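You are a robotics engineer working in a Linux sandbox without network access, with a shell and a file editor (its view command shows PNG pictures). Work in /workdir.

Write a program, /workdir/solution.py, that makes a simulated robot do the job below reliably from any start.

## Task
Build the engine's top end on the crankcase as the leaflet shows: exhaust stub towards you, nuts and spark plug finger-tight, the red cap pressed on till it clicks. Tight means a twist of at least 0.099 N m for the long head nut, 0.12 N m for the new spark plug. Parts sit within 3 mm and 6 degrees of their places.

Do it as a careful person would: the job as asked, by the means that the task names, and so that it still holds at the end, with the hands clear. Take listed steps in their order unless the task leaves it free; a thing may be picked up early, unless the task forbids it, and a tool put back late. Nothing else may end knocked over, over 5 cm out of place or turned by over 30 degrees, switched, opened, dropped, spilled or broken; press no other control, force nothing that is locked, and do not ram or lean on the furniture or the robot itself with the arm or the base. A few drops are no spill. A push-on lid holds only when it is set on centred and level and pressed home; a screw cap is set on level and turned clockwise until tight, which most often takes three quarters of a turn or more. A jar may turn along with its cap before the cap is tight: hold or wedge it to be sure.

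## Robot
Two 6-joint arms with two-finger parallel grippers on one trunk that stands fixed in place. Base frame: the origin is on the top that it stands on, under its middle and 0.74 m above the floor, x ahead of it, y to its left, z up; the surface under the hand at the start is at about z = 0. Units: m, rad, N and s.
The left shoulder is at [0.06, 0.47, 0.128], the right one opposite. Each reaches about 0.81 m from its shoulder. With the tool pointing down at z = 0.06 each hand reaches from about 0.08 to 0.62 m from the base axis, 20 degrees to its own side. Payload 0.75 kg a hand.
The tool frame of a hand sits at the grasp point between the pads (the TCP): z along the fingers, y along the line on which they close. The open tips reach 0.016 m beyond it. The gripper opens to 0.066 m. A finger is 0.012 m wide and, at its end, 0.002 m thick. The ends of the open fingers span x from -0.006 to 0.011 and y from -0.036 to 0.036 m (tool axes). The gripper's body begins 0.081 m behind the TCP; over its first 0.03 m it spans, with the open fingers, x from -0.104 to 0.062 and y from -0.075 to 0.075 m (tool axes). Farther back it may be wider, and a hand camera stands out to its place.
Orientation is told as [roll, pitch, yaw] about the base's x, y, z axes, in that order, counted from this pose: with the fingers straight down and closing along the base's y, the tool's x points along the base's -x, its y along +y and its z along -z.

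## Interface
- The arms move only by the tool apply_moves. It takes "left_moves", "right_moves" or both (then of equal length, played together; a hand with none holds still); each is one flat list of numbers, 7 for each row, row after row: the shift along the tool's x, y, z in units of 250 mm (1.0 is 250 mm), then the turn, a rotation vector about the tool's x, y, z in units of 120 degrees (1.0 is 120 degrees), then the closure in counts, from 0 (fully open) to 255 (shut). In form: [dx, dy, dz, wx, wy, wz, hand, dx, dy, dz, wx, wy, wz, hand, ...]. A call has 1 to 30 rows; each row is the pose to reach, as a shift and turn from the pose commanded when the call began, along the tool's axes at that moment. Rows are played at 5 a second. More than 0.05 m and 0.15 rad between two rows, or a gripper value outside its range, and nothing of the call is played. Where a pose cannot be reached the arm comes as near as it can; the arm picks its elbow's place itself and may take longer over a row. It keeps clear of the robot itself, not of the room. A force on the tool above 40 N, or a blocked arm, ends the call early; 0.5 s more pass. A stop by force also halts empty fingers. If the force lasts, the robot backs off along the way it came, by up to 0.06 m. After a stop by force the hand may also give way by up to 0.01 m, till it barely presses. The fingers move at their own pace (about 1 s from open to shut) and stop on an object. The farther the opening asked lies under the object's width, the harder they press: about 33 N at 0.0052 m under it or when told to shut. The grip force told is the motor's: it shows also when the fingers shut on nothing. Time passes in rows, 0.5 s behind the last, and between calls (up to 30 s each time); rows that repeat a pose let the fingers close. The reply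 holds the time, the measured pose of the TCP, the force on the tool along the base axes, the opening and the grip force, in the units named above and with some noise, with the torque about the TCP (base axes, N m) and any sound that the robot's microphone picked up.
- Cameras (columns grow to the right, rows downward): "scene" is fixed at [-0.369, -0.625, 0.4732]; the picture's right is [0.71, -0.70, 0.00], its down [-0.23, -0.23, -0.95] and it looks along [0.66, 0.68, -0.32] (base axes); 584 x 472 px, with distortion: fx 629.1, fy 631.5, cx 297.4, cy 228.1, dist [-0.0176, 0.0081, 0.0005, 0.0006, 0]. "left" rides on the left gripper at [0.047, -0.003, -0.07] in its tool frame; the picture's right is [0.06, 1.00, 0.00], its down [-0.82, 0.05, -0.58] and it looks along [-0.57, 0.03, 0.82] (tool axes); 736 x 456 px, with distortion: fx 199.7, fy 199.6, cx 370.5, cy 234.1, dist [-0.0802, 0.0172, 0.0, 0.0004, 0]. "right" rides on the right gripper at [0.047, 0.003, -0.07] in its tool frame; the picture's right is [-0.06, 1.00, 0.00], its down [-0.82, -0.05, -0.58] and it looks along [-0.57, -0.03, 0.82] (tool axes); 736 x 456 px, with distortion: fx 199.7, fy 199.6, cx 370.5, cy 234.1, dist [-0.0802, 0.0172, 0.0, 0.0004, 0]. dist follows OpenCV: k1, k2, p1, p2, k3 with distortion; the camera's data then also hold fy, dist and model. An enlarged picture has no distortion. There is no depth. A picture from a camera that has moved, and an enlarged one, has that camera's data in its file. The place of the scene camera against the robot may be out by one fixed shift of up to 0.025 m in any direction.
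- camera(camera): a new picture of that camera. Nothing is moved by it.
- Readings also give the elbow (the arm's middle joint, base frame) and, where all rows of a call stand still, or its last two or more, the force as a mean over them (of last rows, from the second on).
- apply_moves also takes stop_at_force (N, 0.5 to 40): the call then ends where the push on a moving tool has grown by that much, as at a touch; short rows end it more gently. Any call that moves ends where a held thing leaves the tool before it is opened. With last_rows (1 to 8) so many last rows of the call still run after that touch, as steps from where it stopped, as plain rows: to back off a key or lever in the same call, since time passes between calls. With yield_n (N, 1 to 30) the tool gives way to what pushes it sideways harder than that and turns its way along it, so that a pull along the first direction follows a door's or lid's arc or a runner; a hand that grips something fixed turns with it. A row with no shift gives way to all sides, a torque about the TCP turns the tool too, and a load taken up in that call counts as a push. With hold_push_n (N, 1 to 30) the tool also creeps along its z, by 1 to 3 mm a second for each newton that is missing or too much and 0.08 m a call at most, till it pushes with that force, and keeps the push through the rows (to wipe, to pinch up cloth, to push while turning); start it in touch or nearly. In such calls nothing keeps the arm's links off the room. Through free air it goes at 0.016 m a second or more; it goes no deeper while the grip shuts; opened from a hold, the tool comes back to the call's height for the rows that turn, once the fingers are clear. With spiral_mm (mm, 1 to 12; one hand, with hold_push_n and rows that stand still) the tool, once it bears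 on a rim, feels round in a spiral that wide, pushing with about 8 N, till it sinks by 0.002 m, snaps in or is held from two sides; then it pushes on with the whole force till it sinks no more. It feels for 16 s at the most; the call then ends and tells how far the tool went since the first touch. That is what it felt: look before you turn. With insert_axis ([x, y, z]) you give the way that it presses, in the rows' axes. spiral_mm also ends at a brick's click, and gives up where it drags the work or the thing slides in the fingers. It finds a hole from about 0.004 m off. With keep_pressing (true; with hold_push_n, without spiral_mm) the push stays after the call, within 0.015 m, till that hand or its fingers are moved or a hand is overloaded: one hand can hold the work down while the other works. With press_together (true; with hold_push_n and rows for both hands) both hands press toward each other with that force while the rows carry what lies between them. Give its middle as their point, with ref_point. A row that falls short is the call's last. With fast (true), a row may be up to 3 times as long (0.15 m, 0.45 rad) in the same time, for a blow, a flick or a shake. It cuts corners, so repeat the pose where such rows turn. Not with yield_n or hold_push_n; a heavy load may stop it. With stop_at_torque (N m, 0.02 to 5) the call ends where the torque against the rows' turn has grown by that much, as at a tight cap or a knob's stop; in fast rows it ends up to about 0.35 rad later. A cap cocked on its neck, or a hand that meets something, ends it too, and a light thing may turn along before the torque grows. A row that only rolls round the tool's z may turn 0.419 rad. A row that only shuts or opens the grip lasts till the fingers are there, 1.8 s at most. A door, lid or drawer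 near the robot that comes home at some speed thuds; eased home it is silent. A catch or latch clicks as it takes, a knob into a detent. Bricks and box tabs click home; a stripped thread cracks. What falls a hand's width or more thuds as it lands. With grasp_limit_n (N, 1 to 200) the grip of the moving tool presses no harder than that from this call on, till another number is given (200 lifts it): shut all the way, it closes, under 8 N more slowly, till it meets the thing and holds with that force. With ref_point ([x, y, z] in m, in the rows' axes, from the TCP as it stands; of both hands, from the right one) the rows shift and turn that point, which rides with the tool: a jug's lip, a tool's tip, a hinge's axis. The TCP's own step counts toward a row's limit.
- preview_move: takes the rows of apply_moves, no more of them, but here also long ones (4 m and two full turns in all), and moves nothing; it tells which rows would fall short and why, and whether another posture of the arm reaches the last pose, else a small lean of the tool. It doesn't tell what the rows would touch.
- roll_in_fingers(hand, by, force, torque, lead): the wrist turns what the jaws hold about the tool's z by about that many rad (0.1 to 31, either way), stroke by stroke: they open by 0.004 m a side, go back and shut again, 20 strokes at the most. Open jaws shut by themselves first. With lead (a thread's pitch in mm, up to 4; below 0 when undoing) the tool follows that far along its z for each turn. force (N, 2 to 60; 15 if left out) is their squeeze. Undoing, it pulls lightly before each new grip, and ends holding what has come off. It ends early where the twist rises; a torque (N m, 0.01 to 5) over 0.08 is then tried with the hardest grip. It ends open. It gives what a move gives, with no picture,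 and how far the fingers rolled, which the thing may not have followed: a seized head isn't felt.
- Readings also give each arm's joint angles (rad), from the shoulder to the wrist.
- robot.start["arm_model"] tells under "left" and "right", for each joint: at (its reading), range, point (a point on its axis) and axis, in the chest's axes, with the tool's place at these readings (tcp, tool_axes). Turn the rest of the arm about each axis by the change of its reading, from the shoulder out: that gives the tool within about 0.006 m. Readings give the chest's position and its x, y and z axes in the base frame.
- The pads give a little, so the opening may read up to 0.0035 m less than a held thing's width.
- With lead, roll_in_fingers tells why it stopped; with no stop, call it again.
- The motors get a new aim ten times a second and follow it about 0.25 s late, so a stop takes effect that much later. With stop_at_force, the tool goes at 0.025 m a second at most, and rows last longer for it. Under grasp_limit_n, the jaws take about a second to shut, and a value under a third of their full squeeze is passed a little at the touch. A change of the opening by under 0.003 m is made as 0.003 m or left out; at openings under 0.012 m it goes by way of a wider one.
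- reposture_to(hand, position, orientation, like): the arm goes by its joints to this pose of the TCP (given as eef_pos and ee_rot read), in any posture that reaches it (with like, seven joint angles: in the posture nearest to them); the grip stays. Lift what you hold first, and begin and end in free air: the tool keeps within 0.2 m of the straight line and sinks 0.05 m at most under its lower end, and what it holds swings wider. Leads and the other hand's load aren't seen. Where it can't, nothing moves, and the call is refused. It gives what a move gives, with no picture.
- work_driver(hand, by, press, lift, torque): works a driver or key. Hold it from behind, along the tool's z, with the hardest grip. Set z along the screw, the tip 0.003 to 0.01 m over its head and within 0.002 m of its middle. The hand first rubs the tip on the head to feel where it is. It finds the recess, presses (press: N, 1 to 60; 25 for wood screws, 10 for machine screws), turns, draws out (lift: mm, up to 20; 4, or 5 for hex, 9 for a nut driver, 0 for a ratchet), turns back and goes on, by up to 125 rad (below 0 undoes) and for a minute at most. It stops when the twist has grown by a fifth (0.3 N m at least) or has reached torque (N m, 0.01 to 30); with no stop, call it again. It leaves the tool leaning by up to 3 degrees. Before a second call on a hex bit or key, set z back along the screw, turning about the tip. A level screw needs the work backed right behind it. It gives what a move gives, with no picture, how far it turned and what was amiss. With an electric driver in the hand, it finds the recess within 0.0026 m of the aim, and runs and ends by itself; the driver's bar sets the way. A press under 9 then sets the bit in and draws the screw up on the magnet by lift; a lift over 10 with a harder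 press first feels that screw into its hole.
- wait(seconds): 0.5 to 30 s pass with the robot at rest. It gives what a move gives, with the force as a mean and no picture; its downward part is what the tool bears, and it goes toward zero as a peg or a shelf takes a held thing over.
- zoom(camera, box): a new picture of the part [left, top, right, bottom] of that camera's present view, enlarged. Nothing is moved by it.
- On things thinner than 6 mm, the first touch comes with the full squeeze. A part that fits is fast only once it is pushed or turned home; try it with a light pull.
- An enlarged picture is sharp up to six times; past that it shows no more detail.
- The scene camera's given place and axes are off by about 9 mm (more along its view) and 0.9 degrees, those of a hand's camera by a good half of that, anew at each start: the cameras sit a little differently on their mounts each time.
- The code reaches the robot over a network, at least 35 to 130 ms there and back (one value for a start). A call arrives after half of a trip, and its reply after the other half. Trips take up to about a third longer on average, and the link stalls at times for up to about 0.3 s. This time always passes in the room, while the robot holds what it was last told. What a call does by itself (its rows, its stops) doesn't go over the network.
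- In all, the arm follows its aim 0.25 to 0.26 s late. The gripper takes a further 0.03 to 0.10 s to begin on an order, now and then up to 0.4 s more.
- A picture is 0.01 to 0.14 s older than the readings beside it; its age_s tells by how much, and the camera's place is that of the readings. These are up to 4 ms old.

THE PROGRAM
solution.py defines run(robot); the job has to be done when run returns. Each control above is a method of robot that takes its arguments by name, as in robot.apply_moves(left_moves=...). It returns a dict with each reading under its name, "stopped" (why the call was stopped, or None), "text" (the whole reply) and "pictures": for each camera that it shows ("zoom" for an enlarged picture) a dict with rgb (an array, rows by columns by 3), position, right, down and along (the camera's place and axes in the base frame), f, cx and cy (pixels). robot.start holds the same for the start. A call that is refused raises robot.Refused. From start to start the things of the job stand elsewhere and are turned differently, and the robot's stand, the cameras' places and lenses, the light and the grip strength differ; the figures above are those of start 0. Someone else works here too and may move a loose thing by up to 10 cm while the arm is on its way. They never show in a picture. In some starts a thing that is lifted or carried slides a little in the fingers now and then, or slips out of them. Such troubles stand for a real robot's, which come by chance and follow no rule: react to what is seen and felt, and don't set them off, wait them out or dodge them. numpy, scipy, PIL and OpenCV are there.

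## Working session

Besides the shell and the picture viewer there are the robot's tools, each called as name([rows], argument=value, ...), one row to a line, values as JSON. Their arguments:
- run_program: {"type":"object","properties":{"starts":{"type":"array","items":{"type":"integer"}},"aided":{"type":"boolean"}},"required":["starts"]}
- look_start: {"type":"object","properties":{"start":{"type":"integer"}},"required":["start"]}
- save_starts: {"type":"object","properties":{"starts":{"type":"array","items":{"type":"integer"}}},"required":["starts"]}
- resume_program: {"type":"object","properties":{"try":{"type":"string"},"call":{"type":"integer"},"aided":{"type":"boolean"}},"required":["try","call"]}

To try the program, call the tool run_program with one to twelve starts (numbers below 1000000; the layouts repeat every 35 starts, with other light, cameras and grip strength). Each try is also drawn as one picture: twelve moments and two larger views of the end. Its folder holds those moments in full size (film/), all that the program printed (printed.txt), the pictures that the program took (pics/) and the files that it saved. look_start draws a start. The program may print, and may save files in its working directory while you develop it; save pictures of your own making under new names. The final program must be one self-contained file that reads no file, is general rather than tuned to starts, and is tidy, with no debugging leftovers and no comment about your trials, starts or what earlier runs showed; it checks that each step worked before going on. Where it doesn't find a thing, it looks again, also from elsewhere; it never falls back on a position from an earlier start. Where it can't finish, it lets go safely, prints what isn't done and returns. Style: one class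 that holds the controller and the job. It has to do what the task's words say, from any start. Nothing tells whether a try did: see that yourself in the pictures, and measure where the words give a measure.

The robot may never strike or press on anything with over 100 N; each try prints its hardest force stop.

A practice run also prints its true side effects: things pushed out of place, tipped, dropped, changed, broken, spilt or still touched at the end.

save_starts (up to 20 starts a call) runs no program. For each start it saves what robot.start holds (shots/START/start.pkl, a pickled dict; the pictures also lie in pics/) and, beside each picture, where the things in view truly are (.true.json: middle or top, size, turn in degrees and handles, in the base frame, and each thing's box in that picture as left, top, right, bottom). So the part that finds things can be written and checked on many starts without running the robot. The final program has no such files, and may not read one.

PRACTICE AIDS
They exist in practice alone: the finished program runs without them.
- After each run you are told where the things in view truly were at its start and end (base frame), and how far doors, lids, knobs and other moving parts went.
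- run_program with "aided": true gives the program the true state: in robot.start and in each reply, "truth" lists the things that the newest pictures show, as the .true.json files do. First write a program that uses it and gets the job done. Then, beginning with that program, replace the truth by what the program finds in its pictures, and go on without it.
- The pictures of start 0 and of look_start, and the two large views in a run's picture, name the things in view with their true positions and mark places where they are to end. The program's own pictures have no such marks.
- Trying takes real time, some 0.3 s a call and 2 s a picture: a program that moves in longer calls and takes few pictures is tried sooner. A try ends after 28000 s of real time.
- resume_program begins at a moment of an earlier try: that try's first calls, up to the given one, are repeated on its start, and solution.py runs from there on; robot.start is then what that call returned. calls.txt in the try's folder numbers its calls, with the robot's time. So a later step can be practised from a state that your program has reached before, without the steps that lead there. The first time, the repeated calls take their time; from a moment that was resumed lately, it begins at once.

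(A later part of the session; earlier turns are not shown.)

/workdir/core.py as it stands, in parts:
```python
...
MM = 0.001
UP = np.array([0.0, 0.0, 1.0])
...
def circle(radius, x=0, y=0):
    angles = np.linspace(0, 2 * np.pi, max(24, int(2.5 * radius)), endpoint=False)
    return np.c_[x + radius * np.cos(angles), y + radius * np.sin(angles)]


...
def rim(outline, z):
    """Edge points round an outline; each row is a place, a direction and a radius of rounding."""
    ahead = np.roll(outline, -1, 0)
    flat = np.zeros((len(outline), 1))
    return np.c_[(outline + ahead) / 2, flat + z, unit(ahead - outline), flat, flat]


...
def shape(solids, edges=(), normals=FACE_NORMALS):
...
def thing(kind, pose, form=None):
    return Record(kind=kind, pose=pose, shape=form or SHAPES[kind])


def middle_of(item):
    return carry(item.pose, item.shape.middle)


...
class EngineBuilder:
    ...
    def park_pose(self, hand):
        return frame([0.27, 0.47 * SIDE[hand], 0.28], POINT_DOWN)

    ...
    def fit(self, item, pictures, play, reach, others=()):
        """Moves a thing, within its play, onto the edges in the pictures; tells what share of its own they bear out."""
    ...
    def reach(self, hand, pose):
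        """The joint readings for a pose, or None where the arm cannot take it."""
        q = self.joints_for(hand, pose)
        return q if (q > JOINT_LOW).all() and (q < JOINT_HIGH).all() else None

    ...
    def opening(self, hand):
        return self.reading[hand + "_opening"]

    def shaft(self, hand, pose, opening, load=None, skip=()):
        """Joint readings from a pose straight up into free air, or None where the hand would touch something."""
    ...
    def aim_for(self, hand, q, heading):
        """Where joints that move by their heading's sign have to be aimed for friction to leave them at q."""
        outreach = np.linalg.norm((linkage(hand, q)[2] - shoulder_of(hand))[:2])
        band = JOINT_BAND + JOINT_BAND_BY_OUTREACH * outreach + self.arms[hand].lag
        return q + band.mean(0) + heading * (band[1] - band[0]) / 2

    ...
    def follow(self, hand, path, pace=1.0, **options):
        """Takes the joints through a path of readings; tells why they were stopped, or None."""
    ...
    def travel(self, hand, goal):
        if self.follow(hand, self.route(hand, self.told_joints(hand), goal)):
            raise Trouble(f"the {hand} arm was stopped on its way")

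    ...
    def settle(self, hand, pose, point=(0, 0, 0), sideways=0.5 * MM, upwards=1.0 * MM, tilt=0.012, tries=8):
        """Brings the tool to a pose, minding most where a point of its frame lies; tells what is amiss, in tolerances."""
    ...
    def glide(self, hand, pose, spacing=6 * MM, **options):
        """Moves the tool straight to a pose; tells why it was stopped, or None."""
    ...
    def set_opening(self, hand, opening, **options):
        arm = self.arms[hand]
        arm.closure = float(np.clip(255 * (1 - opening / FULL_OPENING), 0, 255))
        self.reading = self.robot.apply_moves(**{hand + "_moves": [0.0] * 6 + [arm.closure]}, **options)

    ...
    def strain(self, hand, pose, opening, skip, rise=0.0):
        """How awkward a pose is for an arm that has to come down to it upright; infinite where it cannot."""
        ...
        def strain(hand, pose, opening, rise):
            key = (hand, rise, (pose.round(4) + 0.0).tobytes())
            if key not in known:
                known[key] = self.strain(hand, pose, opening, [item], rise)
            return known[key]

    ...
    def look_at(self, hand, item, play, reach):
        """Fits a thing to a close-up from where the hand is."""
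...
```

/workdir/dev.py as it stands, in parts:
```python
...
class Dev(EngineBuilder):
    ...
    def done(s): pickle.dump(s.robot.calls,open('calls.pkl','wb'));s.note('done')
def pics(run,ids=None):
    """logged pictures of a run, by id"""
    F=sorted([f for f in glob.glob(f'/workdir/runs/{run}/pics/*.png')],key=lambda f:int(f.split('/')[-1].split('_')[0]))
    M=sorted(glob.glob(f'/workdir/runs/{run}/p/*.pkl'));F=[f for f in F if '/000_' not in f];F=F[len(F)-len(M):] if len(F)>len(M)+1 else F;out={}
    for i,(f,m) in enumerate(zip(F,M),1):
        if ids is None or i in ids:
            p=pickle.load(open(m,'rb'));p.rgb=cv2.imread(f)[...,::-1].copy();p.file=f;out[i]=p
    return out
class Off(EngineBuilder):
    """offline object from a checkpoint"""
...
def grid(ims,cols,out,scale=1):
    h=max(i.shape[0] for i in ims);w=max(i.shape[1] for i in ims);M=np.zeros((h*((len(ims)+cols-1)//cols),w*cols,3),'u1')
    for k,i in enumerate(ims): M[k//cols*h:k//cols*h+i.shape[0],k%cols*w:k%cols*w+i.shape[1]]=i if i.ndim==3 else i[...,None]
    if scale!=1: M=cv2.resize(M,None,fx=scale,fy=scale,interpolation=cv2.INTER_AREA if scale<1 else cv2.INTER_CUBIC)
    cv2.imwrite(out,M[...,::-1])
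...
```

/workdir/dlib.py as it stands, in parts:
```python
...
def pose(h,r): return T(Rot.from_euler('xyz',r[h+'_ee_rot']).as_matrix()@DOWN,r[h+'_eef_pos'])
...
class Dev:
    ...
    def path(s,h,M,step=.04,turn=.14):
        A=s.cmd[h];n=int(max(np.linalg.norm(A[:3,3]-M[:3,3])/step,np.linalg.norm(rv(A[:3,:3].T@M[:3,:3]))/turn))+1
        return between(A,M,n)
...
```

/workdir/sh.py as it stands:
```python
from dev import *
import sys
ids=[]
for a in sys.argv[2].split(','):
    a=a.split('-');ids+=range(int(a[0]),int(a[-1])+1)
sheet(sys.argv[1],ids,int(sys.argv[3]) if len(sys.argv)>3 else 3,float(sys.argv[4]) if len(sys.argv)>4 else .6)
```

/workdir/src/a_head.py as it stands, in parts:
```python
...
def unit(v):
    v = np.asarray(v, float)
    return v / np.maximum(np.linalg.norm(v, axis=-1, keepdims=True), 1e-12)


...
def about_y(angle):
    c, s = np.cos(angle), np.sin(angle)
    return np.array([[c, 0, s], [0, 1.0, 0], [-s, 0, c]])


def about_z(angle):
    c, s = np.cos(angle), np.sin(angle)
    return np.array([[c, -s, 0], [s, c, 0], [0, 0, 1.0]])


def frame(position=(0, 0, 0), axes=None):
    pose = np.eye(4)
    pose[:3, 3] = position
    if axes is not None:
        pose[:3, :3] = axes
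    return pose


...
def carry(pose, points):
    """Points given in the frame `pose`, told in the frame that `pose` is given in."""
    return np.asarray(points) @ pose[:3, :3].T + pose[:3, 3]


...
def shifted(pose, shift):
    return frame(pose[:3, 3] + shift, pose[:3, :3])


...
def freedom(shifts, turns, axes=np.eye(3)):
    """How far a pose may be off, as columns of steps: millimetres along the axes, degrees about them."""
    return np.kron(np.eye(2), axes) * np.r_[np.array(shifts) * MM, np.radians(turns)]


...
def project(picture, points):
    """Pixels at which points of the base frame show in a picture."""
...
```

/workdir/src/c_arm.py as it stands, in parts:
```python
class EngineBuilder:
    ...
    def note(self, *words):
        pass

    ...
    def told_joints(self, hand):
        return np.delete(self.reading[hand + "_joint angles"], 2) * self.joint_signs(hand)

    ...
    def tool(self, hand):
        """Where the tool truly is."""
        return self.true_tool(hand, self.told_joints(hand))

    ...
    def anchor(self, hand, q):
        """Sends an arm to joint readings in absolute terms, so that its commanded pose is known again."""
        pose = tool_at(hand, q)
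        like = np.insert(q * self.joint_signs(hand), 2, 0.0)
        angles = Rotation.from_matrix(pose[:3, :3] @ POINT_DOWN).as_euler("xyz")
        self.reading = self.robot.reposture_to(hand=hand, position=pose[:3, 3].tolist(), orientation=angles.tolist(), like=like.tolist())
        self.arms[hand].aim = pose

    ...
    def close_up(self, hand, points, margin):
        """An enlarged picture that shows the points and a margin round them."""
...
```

View /workdir/v/a.png

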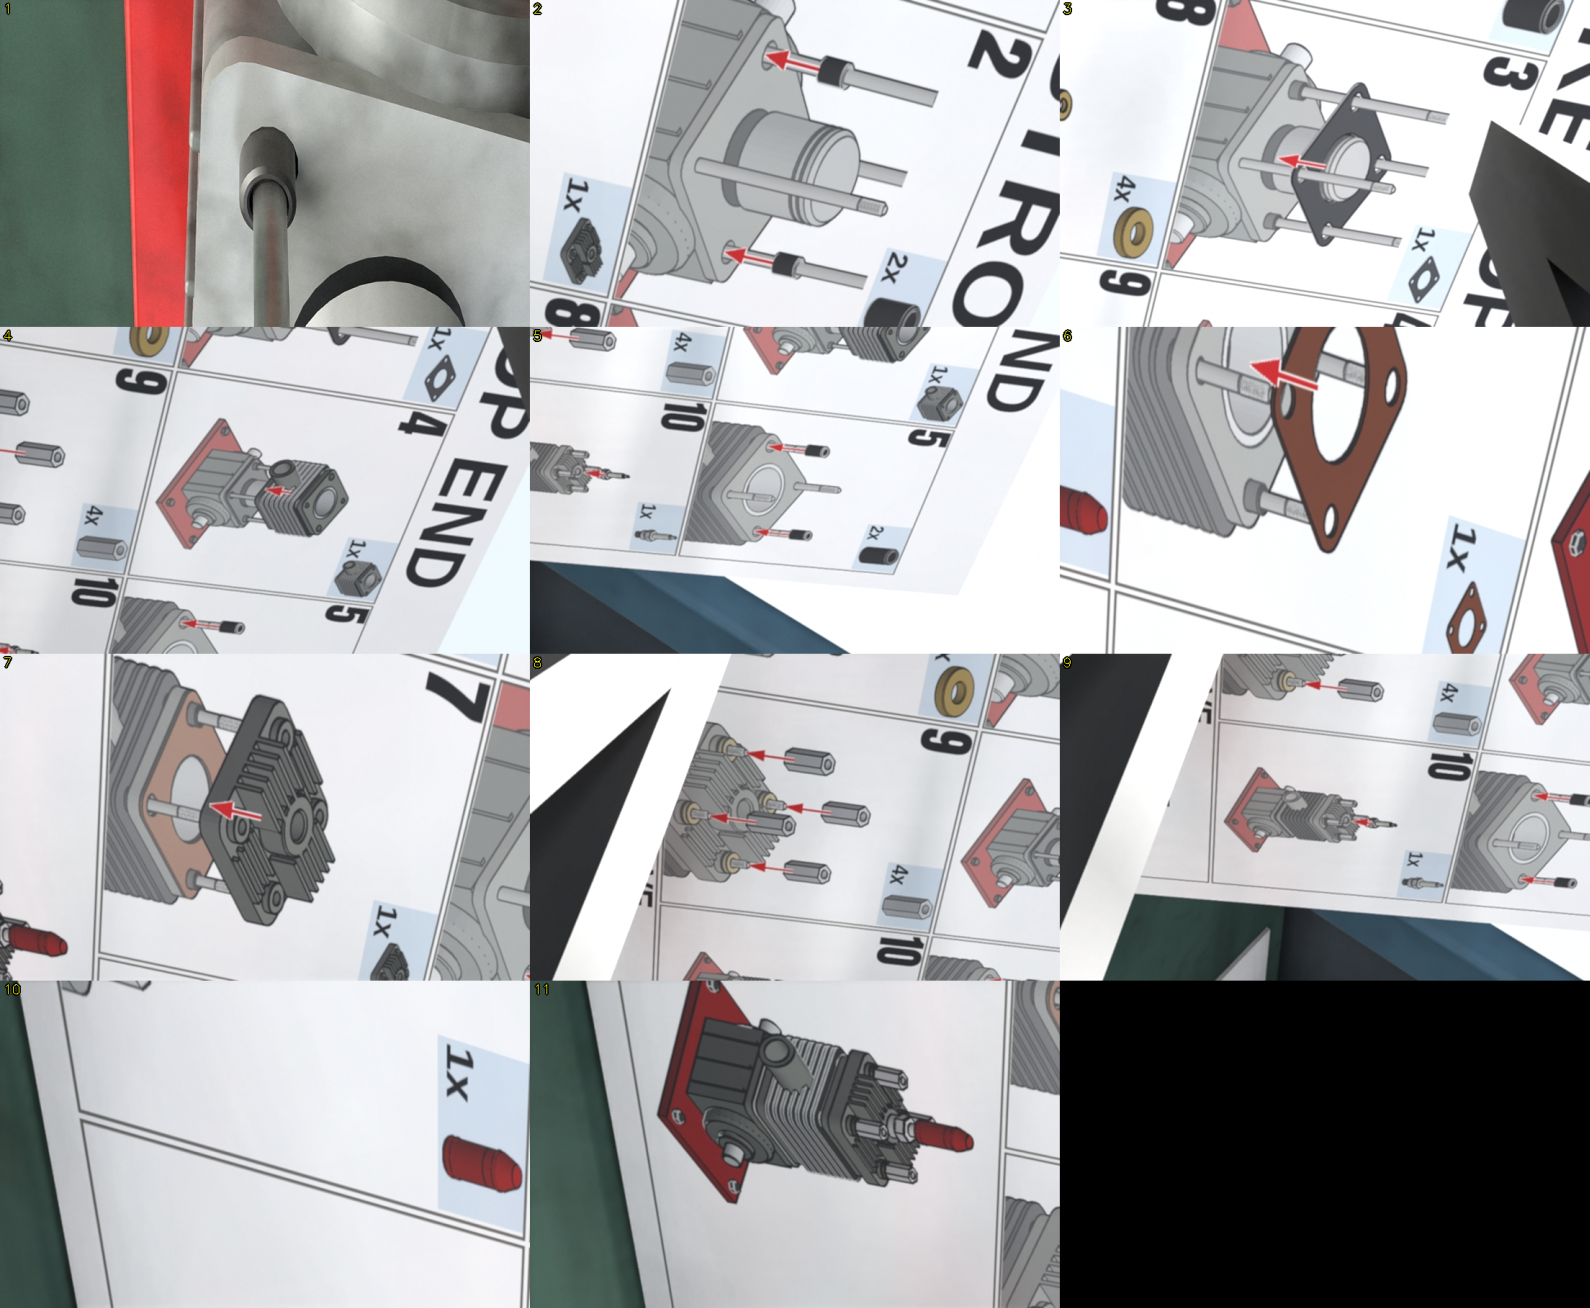

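```bash
cd /workdir
cat > solution.py <<'E'
import sys; sys.path.insert(0,'/workdir')
from t0 import *
def run(robot):
    b=Dev(robot,'/workdir/runs/014_start0/state_d0.pkl');h='right';b.reading=robot.start
    try:
        for a in b.arms.values(): a.lag*=0
        b.arms[h].closure=255*(1-b.opening(h)/.066);b.anchor(h,b.aim_for(h,b.told_joints(h),0))
        d=b.W['d0'];d.pose=b.engine.pose@frame([.028,-.028,.064]);best=[]
        for az in np.arange(0,6.28,.26):
            T=frame(carry(d.pose,[0,0,.014]),about_z(az)@about_y(np.radians(35))@POINT_DOWN)
            T=T@frame([-.0075 if T[2,0]<0 else .0005,0,-.016])
            best.append((b.strain(h,shifted(T,-.008*UP),.011,[d]),az,T))
        c,az,T=min(best,key=lambda r:r[0]);b.note(c,az,T[2,0])
        b.travel(h,b.reach(h,b.park_pose(h)));b.set_opening(h,.016)
        sh=b.shaft(h,shifted(T,.004*UP),.016,skip=[d]);b.travel(h,sh[-1]);b.follow(h,sh[::-1])
        b.look_at(h,d,freedom([2,2,2],[0,0,0]),.004);b.note(d.pose[:3,3])
        T[:2,3]+=d.pose[:2,3]-carry(b.engine.pose,[.028,-.028,0])[:2]
        b.settle(h,shifted(T,.004*UP));b.set_opening(h,.0072);b.note(b.opening(h));b.close_up(h,d.pose[:3,3]+.01*UP,.01)
        for z in (0,-3,-6,-10,-15,-20,-25):
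            r=b.glide(h,shifted(T,z*MM*UP));b.note('press',z,(b.tool(h)[:3,3]-T[:3,3])*1e3,b.reading[h+'_ft_force'],r)
            if z in(-6,-25): b.close_up(h,d.pose[:3,3]+.01*UP,.01)
        b.glide(h,shifted(T,.01*UP));b.close_up(h,d.pose[:3,3]+.01*UP,.01)
    except Exception: b.note(traceback.format_exc())
    b.done()
E
```

```text
(no output)
```

resume_program(try="009_start0", call=96)

```text
start 0: the program ran to its end; ended at 157 s after 23 calls; force stops 0; side effects: none; picture: runs/016_start0/film.png
truly, at the start (base frame, m): grey base gasket middle [0.278, 0.267, 0.016], turned -87.0 degrees; copper head gasket middle [0.417, 0.292, 0.016], turned -96.0 degrees; black cylinder barrel middle [0.407, 0.161, 0.035], turned -60.0 degrees; finned cylinder head middle [0.221, 0.113, 0.015], turned 30.0 degrees; hollow dowel middle [0.28, -0.286, 0.016], turned -11.0 degrees; thick washer middle [0.308, -0.162, 0.021], turned -90.0 degrees; hollow dowel middle [0.507, -0.248, 0.007], turned -25.0 degrees; thick washer middle [0.308, -0.206, 0.021], turned -90.0 degrees; hollow dowel middle [0.149, -0.197, 0.007], turned 147.0 degrees; thick washer middle [0.308, -0.25, 0.021], turned -90.0 degrees; thick washer middle [0.308, -0.294, 0.021], turned -90.0 degrees; long head nut middle [0.196, -0.006, 0.007], turned 144.0 degrees; long head nut middle [0.416, -0.022, 0.007], turned -150.0 degrees; long head nut middle [0.418, -0.271, 0.016], turned -54.0 degrees; long head nut middle [0.494, -0.027, 0.007], turned 122.0 degrees; new spark plug middle [0.171, -0.117, 0.01], turned 60.0 degrees
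truly, at the end (base frame, m): grey base gasket middle [0.278, 0.267, 0.016], turned -87.0 degrees; copper head gasket middle [0.417, 0.292, 0.016], turned -96.0 degrees; black cylinder barrel middle [0.407, 0.161, 0.035], turned -60.0 degrees; finned cylinder head middle [0.221, 0.113, 0.015], turned 30.0 degrees; hollow dowel middle [0.28, -0.286, 0.016], turned -11.0 degrees; thick washer middle [0.308, -0.162, 0.021], turned -90.0 degrees; hollow dowel middle [0.507, -0.248, 0.007], turned -25.0 degrees; thick washer middle [0.308, -0.206, 0.021], turned -90.0 degrees; hollow dowel middle [0.323, -0.058, 0.068], turned 10.0 degrees; thick washer middle [0.308, -0.25, 0.021], turned -90.0 degrees; hollow dowel middle [0.365, 0.035, 0.007], turned -58.0 degrees; thick washer middle [0.308, -0.294, 0.021], turned -90.0 degrees; long head nut middle [0.196, -0.006, 0.007], turned 144.0 degrees; long head nut middle [0.416, -0.022, 0.007], turned -150.0 degrees; long head nut middle [0.418, -0.271, 0.016], turned -54.0 degrees; long head nut middle [0.494, -0.027, 0.007], turned 122.0 degrees
```

```bash
cd /workdir; grep -v ' lag ' runs/016_start0/log.txt | cut -c1-170;  python3 sh.py 016_start0 1-5 3 .72
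```

```text
[102 1s cpu0 p0] inf 0.0 0.573576436351046
[107 9s cpu1 p1] look dowel 0.57 [-1.6 -1.1  0.   0.   0.   0. ]
[107 9s cpu1 p1] [ 0.3159 -0.0585  0.064 ]
[107 9s cpu1 p1]   settle 0 [-0.1 -1.7  1.8  1.7  4.3 -0.4]
[108 9s cpu1 p1]   settle 1 [-0.1  0.9 -0.4  0.4 -9.9 -3. ]
[109 10s cpu1 p1]   settle 2 [-1.4 -1.5  0.8 -2.9  5.5  2.9]
[110 10s cpu1 p1]   settle 3 [ 0.7  1.3 -0.1  9.3 -7.4 -3.8]
[111 11s cpu1 p1]   settle 4 [ 0.2  0.5  0.3  5.5 -4.2 -2.4]
[112 12s cpu1 p1] 0.0063
[114 13s cpu1 p2] press 0 [0.2831 1.0022 0.1953] [23.7, 26.9, 0.8] None
[115 14s cpu1 p2] press -3 [-0.3047  0.5821 -1.407 ] [-0.2, 1.7, 6.3] None
[116 15s cpu1 p2] press -6 [-0.0923  0.89   -1.5513] [6.7, 7.4, 11.5] None
[118 17s cpu1 p3] press -10 [-0.5797  0.9902 -3.4648] [-7.4, -10.1, 9.5] None
[119 18s cpu1 p3] press -15 [-0.6426  1.1733 -3.1102] [13.6, 11.7, 21.2] None
[120 19s cpu1 p3] press -20 [-0.7805  0.9936 -3.6267] [-4.5, -10.2, 18.8] None
[121 21s cpu1 p3] press -25 [-0.5631  1.2993 -3.768 ] [11.8, 7.8, 30.4] None
[124 24s cpu1 p5] done
```

View /workdir/v/a.png

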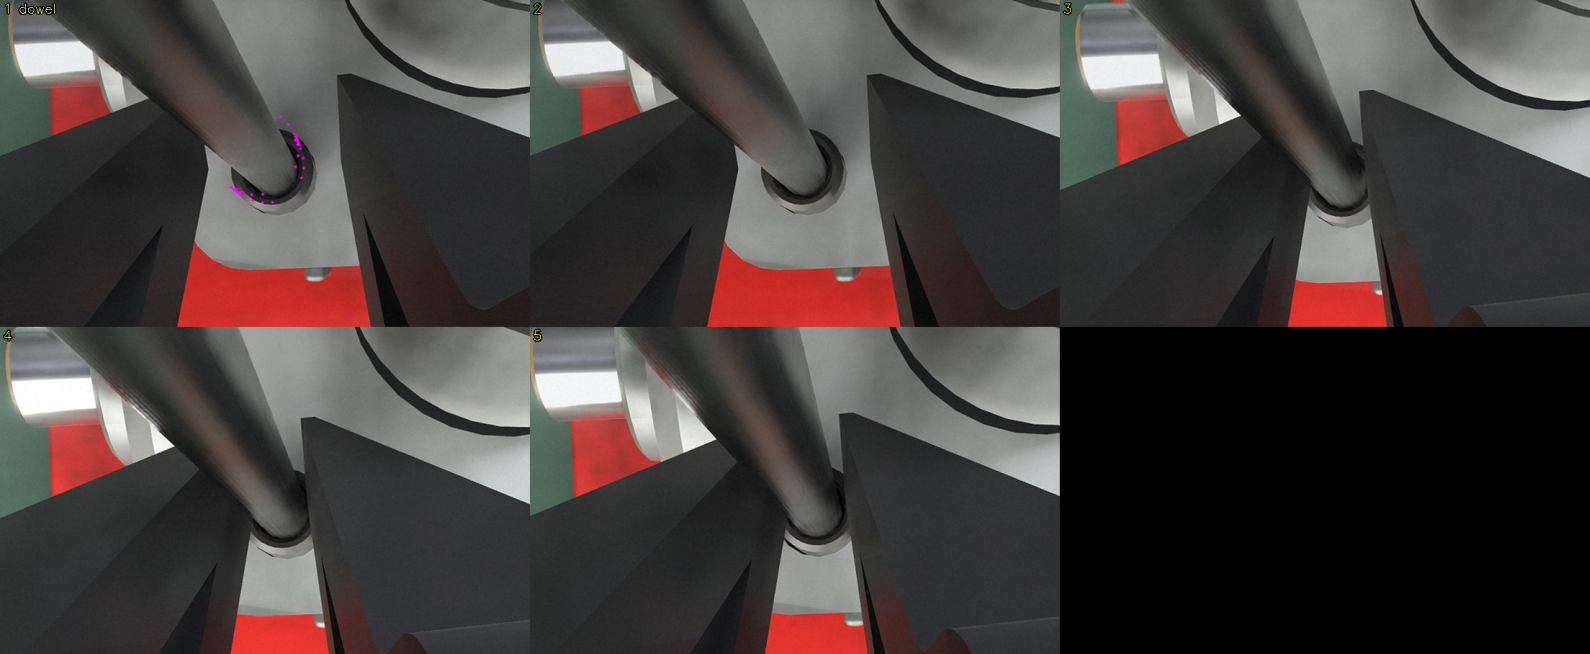

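```bash
cd /workdir; sed -i 's/about_y(np.radians(35))/about_y(np.radians(-38))/; s/c,az,T=min(best,key=lambda r:r\[0\]);b.note(c,az,T\[2,0\])/c,az,T=min(best,key=lambda r:r[0]);b.note(c,az,T[2,0]);assert c<np.inf/; s/b.look_at(h,d,freedom(\[2,2,2\],\[0,0,0\]),.004);b.note(d.pose\[:3,3\])/d.pose[2,3]=.065;b.look_at(h,d,freedom([1,1,1],[0,0,0]),.003);b.note(d.pose[:3,3])/' solution.py
```

```text
(no output)
```

resume_program(try="014_start0", call=101)

```text
start 0: the program ran to its end; ended at 162 s after 25 calls; force stops 0; side effects: none; picture: runs/017_start0/film.png
truly, at the start (base frame, m): grey base gasket middle [0.278, 0.267, 0.016], turned -87.0 degrees; copper head gasket middle [0.417, 0.292, 0.016], turned -96.0 degrees; black cylinder barrel middle [0.407, 0.161, 0.035], turned -60.0 degrees; finned cylinder head middle [0.221, 0.113, 0.015], turned 30.0 degrees; hollow dowel middle [0.28, -0.286, 0.016], turned -11.0 degrees; thick washer middle [0.308, -0.162, 0.021], turned -90.0 degrees; hollow dowel middle [0.507, -0.248, 0.007], turned -25.0 degrees; thick washer middle [0.308, -0.206, 0.021], turned -90.0 degrees; hollow dowel middle [0.149, -0.197, 0.007], turned 147.0 degrees; thick washer middle [0.308, -0.25, 0.021], turned -90.0 degrees; thick washer middle [0.308, -0.294, 0.021], turned -90.0 degrees; long head nut middle [0.196, -0.006, 0.007], turned 144.0 degrees; long head nut middle [0.416, -0.022, 0.007], turned -150.0 degrees; long head nut middle [0.418, -0.271, 0.016], turned -54.0 degrees; long head nut middle [0.494, -0.027, 0.007], turned 122.0 degrees; new spark plug middle [0.171, -0.117, 0.01], turned 60.0 degrees
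truly, at the end (base frame, m): grey base gasket middle [0.278, 0.267, 0.016], turned -87.0 degrees; copper head gasket middle [0.417, 0.292, 0.016], turned -96.0 degrees; black cylinder barrel middle [0.407, 0.161, 0.035], turned -60.0 degrees; finned cylinder head middle [0.221, 0.113, 0.015], turned 30.0 degrees; hollow dowel middle [0.28, -0.286, 0.016], turned -11.0 degrees; thick washer middle [0.308, -0.162, 0.021], turned -90.0 degrees; hollow dowel middle [0.507, -0.248, 0.007], turned -25.0 degrees; thick washer middle [0.308, -0.206, 0.021], turned -90.0 degrees; hollow dowel middle [0.323, -0.058, 0.068], turned 73.0 degrees; thick washer middle [0.308, -0.25, 0.021], turned -90.0 degrees; hollow dowel middle [0.365, 0.035, 0.007], turned -58.0 degrees; thick washer middle [0.308, -0.294, 0.021], turned -90.0 degrees; long head nut middle [0.196, -0.006, 0.007], turned 144.0 degrees; long head nut middle [0.416, -0.022, 0.007], turned -150.0 degrees; long head nut middle [0.418, -0.271, 0.016], turned -54.0 degrees; long head nut middle [0.494, -0.027, 0.007], turned 122.0 degrees
```

```bash
cd /workdir; grep -v ' lag ' runs/017_start0/log.txt | cut -c1-170;  python3 sh.py 017_start0 1-5 3 .6
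```

```text
[102 1s cpu0 p0] 1.6096484927910983 2.08 -0.6156614753256583
[107 11s cpu1 p1] look dowel 0.57 [-0.6  0.3  0.1  0.   0.   0. ]
[107 11s cpu1 p1] [ 0.3169 -0.0572  0.0651]
[107 11s cpu1 p1]   settle 0 [-3.3  1.4  0.7  3.1  3.8  2.9]
[108 11s cpu1 p1]   settle 1 [ 1.   0.2  1.9  6.9 -5.6 -4. ]
[109 12s cpu1 p1]   settle 2 [-0.8  1.  -0.5  3.9 -9.3 -4.7]
[110 12s cpu1 p1]   settle 3 [-2.1 -0.4 -0.7  4.6  5.3 -6. ]
[111 13s cpu1 p1]   settle 4 [ 1.9  0.2  2.4  4.8 -7.6 -6.3]
[112 13s cpu1 p1]   settle 5 [  1.1   0.6   0.1   5.6 -10.2  -3.9]
[113 14s cpu1 p1]   settle 6 [ 0.2 -0.  -0.5  1.2 -2.8 -7.5]
[114 15s cpu1 p1] 0.0067
[116 16s cpu1 p2] press 0 [0.6552 0.9574 1.4612] [3.2, 1.7, 6.8] None
[117 17s cpu1 p2] press -3 [0.1343 0.6538 0.022 ] [-1.4, -1.4, 8.5] None
[118 18s cpu1 p2] press -6 [-0.0553  1.2814  0.0296] [-0.1, -0.7, 12.3] None
[120 20s cpu1 p3] press -10 [-0.2467  1.3078 -0.4399] [2.6, -0.3, 18.4] None
[121 21s cpu1 p3] press -15 [ 0.5192  1.4692 -2.1357] [3.4, -3.4, 20.7] None
[122 23s cpu1 p3] press -20 [ 0.1777  1.6019 -3.5956] [-0.1, -5.7, 23.4] None
[123 24s cpu1 p3] press -25 [ 0.6812  1.5662 -4.3258] [2.4, -8.2, 30.1] None
[126 27s cpu1 p5] done
```

View /workdir/v/a.png

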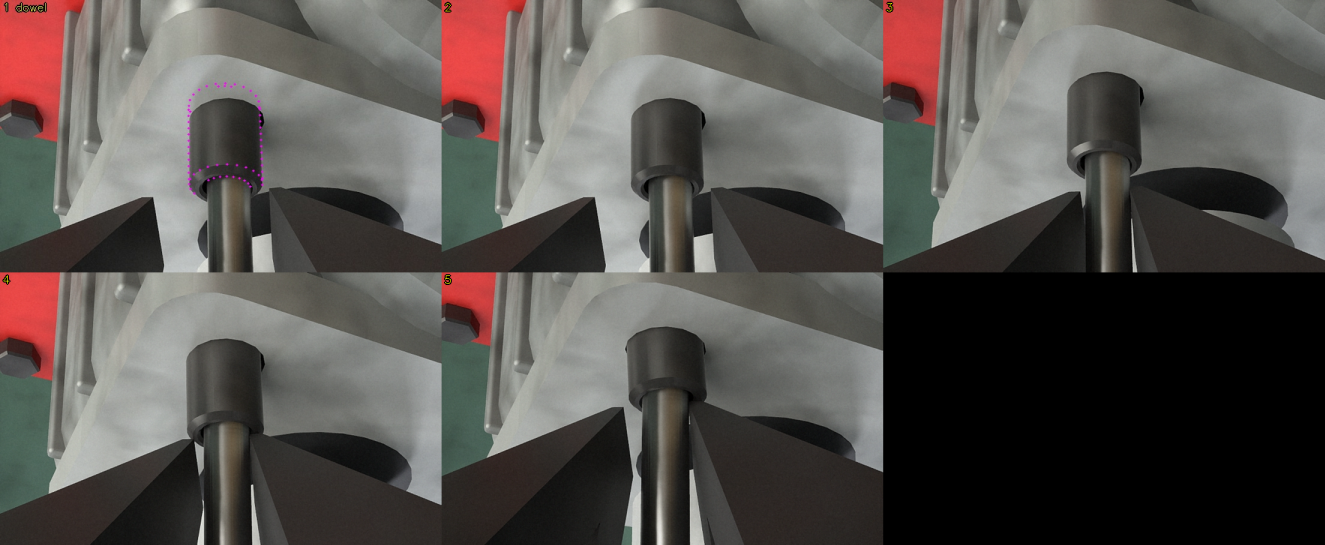

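```bash
cd /workdir
cat > an23.py <<'E'
from dev import *
b=Off('014_start0','d0');P=pics('017_start0');out=[]
for i,z in ((2,.065),(5,.061)):
    p=P[i];d=thing('dowel',b.engine.pose@frame([.028,-.028,z]));d.shape=copy.copy(d.shape);d.shape.edges=d.shape.edges[d.shape.edges[:,2]>.007]
    s=b.fit(d,[p],freedom([1,1,1.5],[0,0,0]),.003,[b.engine]*0);print(s,d.pose[:3,3])
    eye=p.pose[:3,3];n=unit((eye-d.pose[:3,3])*[1,1,0]);im=cv2.resize(p.rgb,None,fx=2,fy=2,interpolation=cv2.INTER_CUBIC)
    for h in range(0,15):
        u=project(p,d.pose[:3,3]+n*.005+UP*h*MM)*2;cv2.circle(im,tuple(u.astype(int)),2,(255,0,255),-1);cv2.putText(im,str(h),(int(u[0])+5,int(u[1])+4),0,.35,(255,255,0),1)
    u=(project(p,middle_of(d))*2).astype(int);out.append(im[max(0,u[1]-200):u[1]+200,u[0]-250:u[0]+250])
grid(out,2,'v/a.png',1.3)
E
python3 an23.py
```

```text
0.3363692044192078 [ 0.3166 -0.0575  0.0646]
0.4741898797772289 [ 0.3169 -0.0581  0.0604]
```

View /workdir/v/a.png

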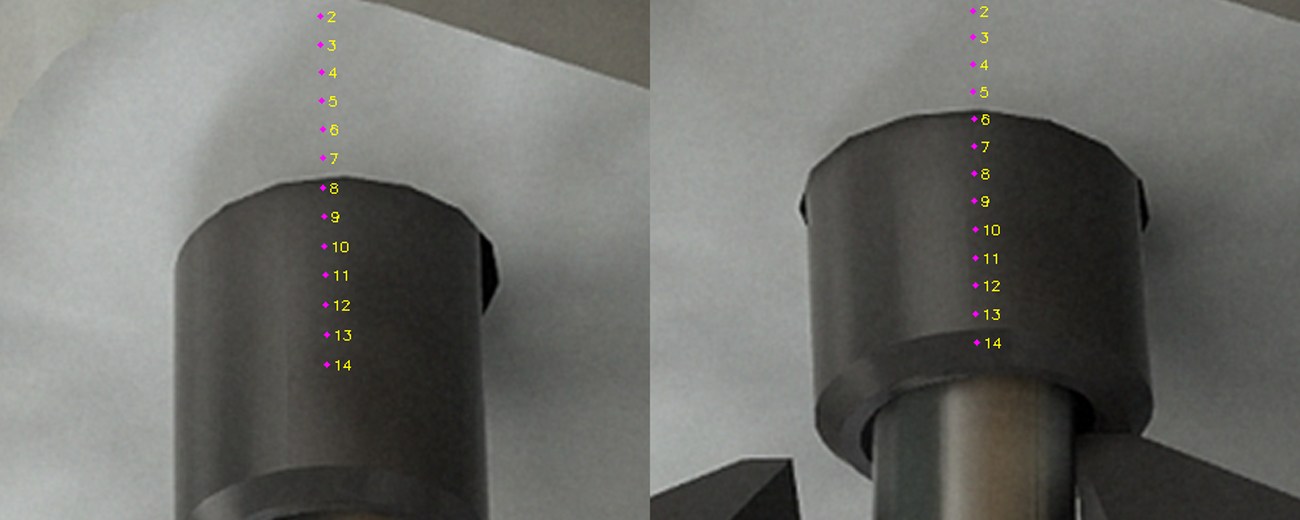

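```bash
cd /workdir; ls runs/017_start0/pics | head -20; sed -i 's/F=F\[len(F)-len(M):\] if len(F)>len(M)+1 else F;/F=F[max(0,len(F)-len(M)):];/' dev.py; sed -i 's/((2,.065),(5,.061))/((2,.065),(4,.061))/' an23.py; python3 an23.py
```

```text
126_zoom.json
126_zoom.png
134_zoom.json
134_zoom.png
142_zoom.json
142_zoom.png
147_zoom.json
147_zoom.png
152_zoom.json
152_zoom.png
154_zoom.json
154_zoom.png
0.6402461238169397 [ 0.3171 -0.0574  0.0652]
0.6228736273501512 [ 0.3167 -0.0577  0.0604]
```

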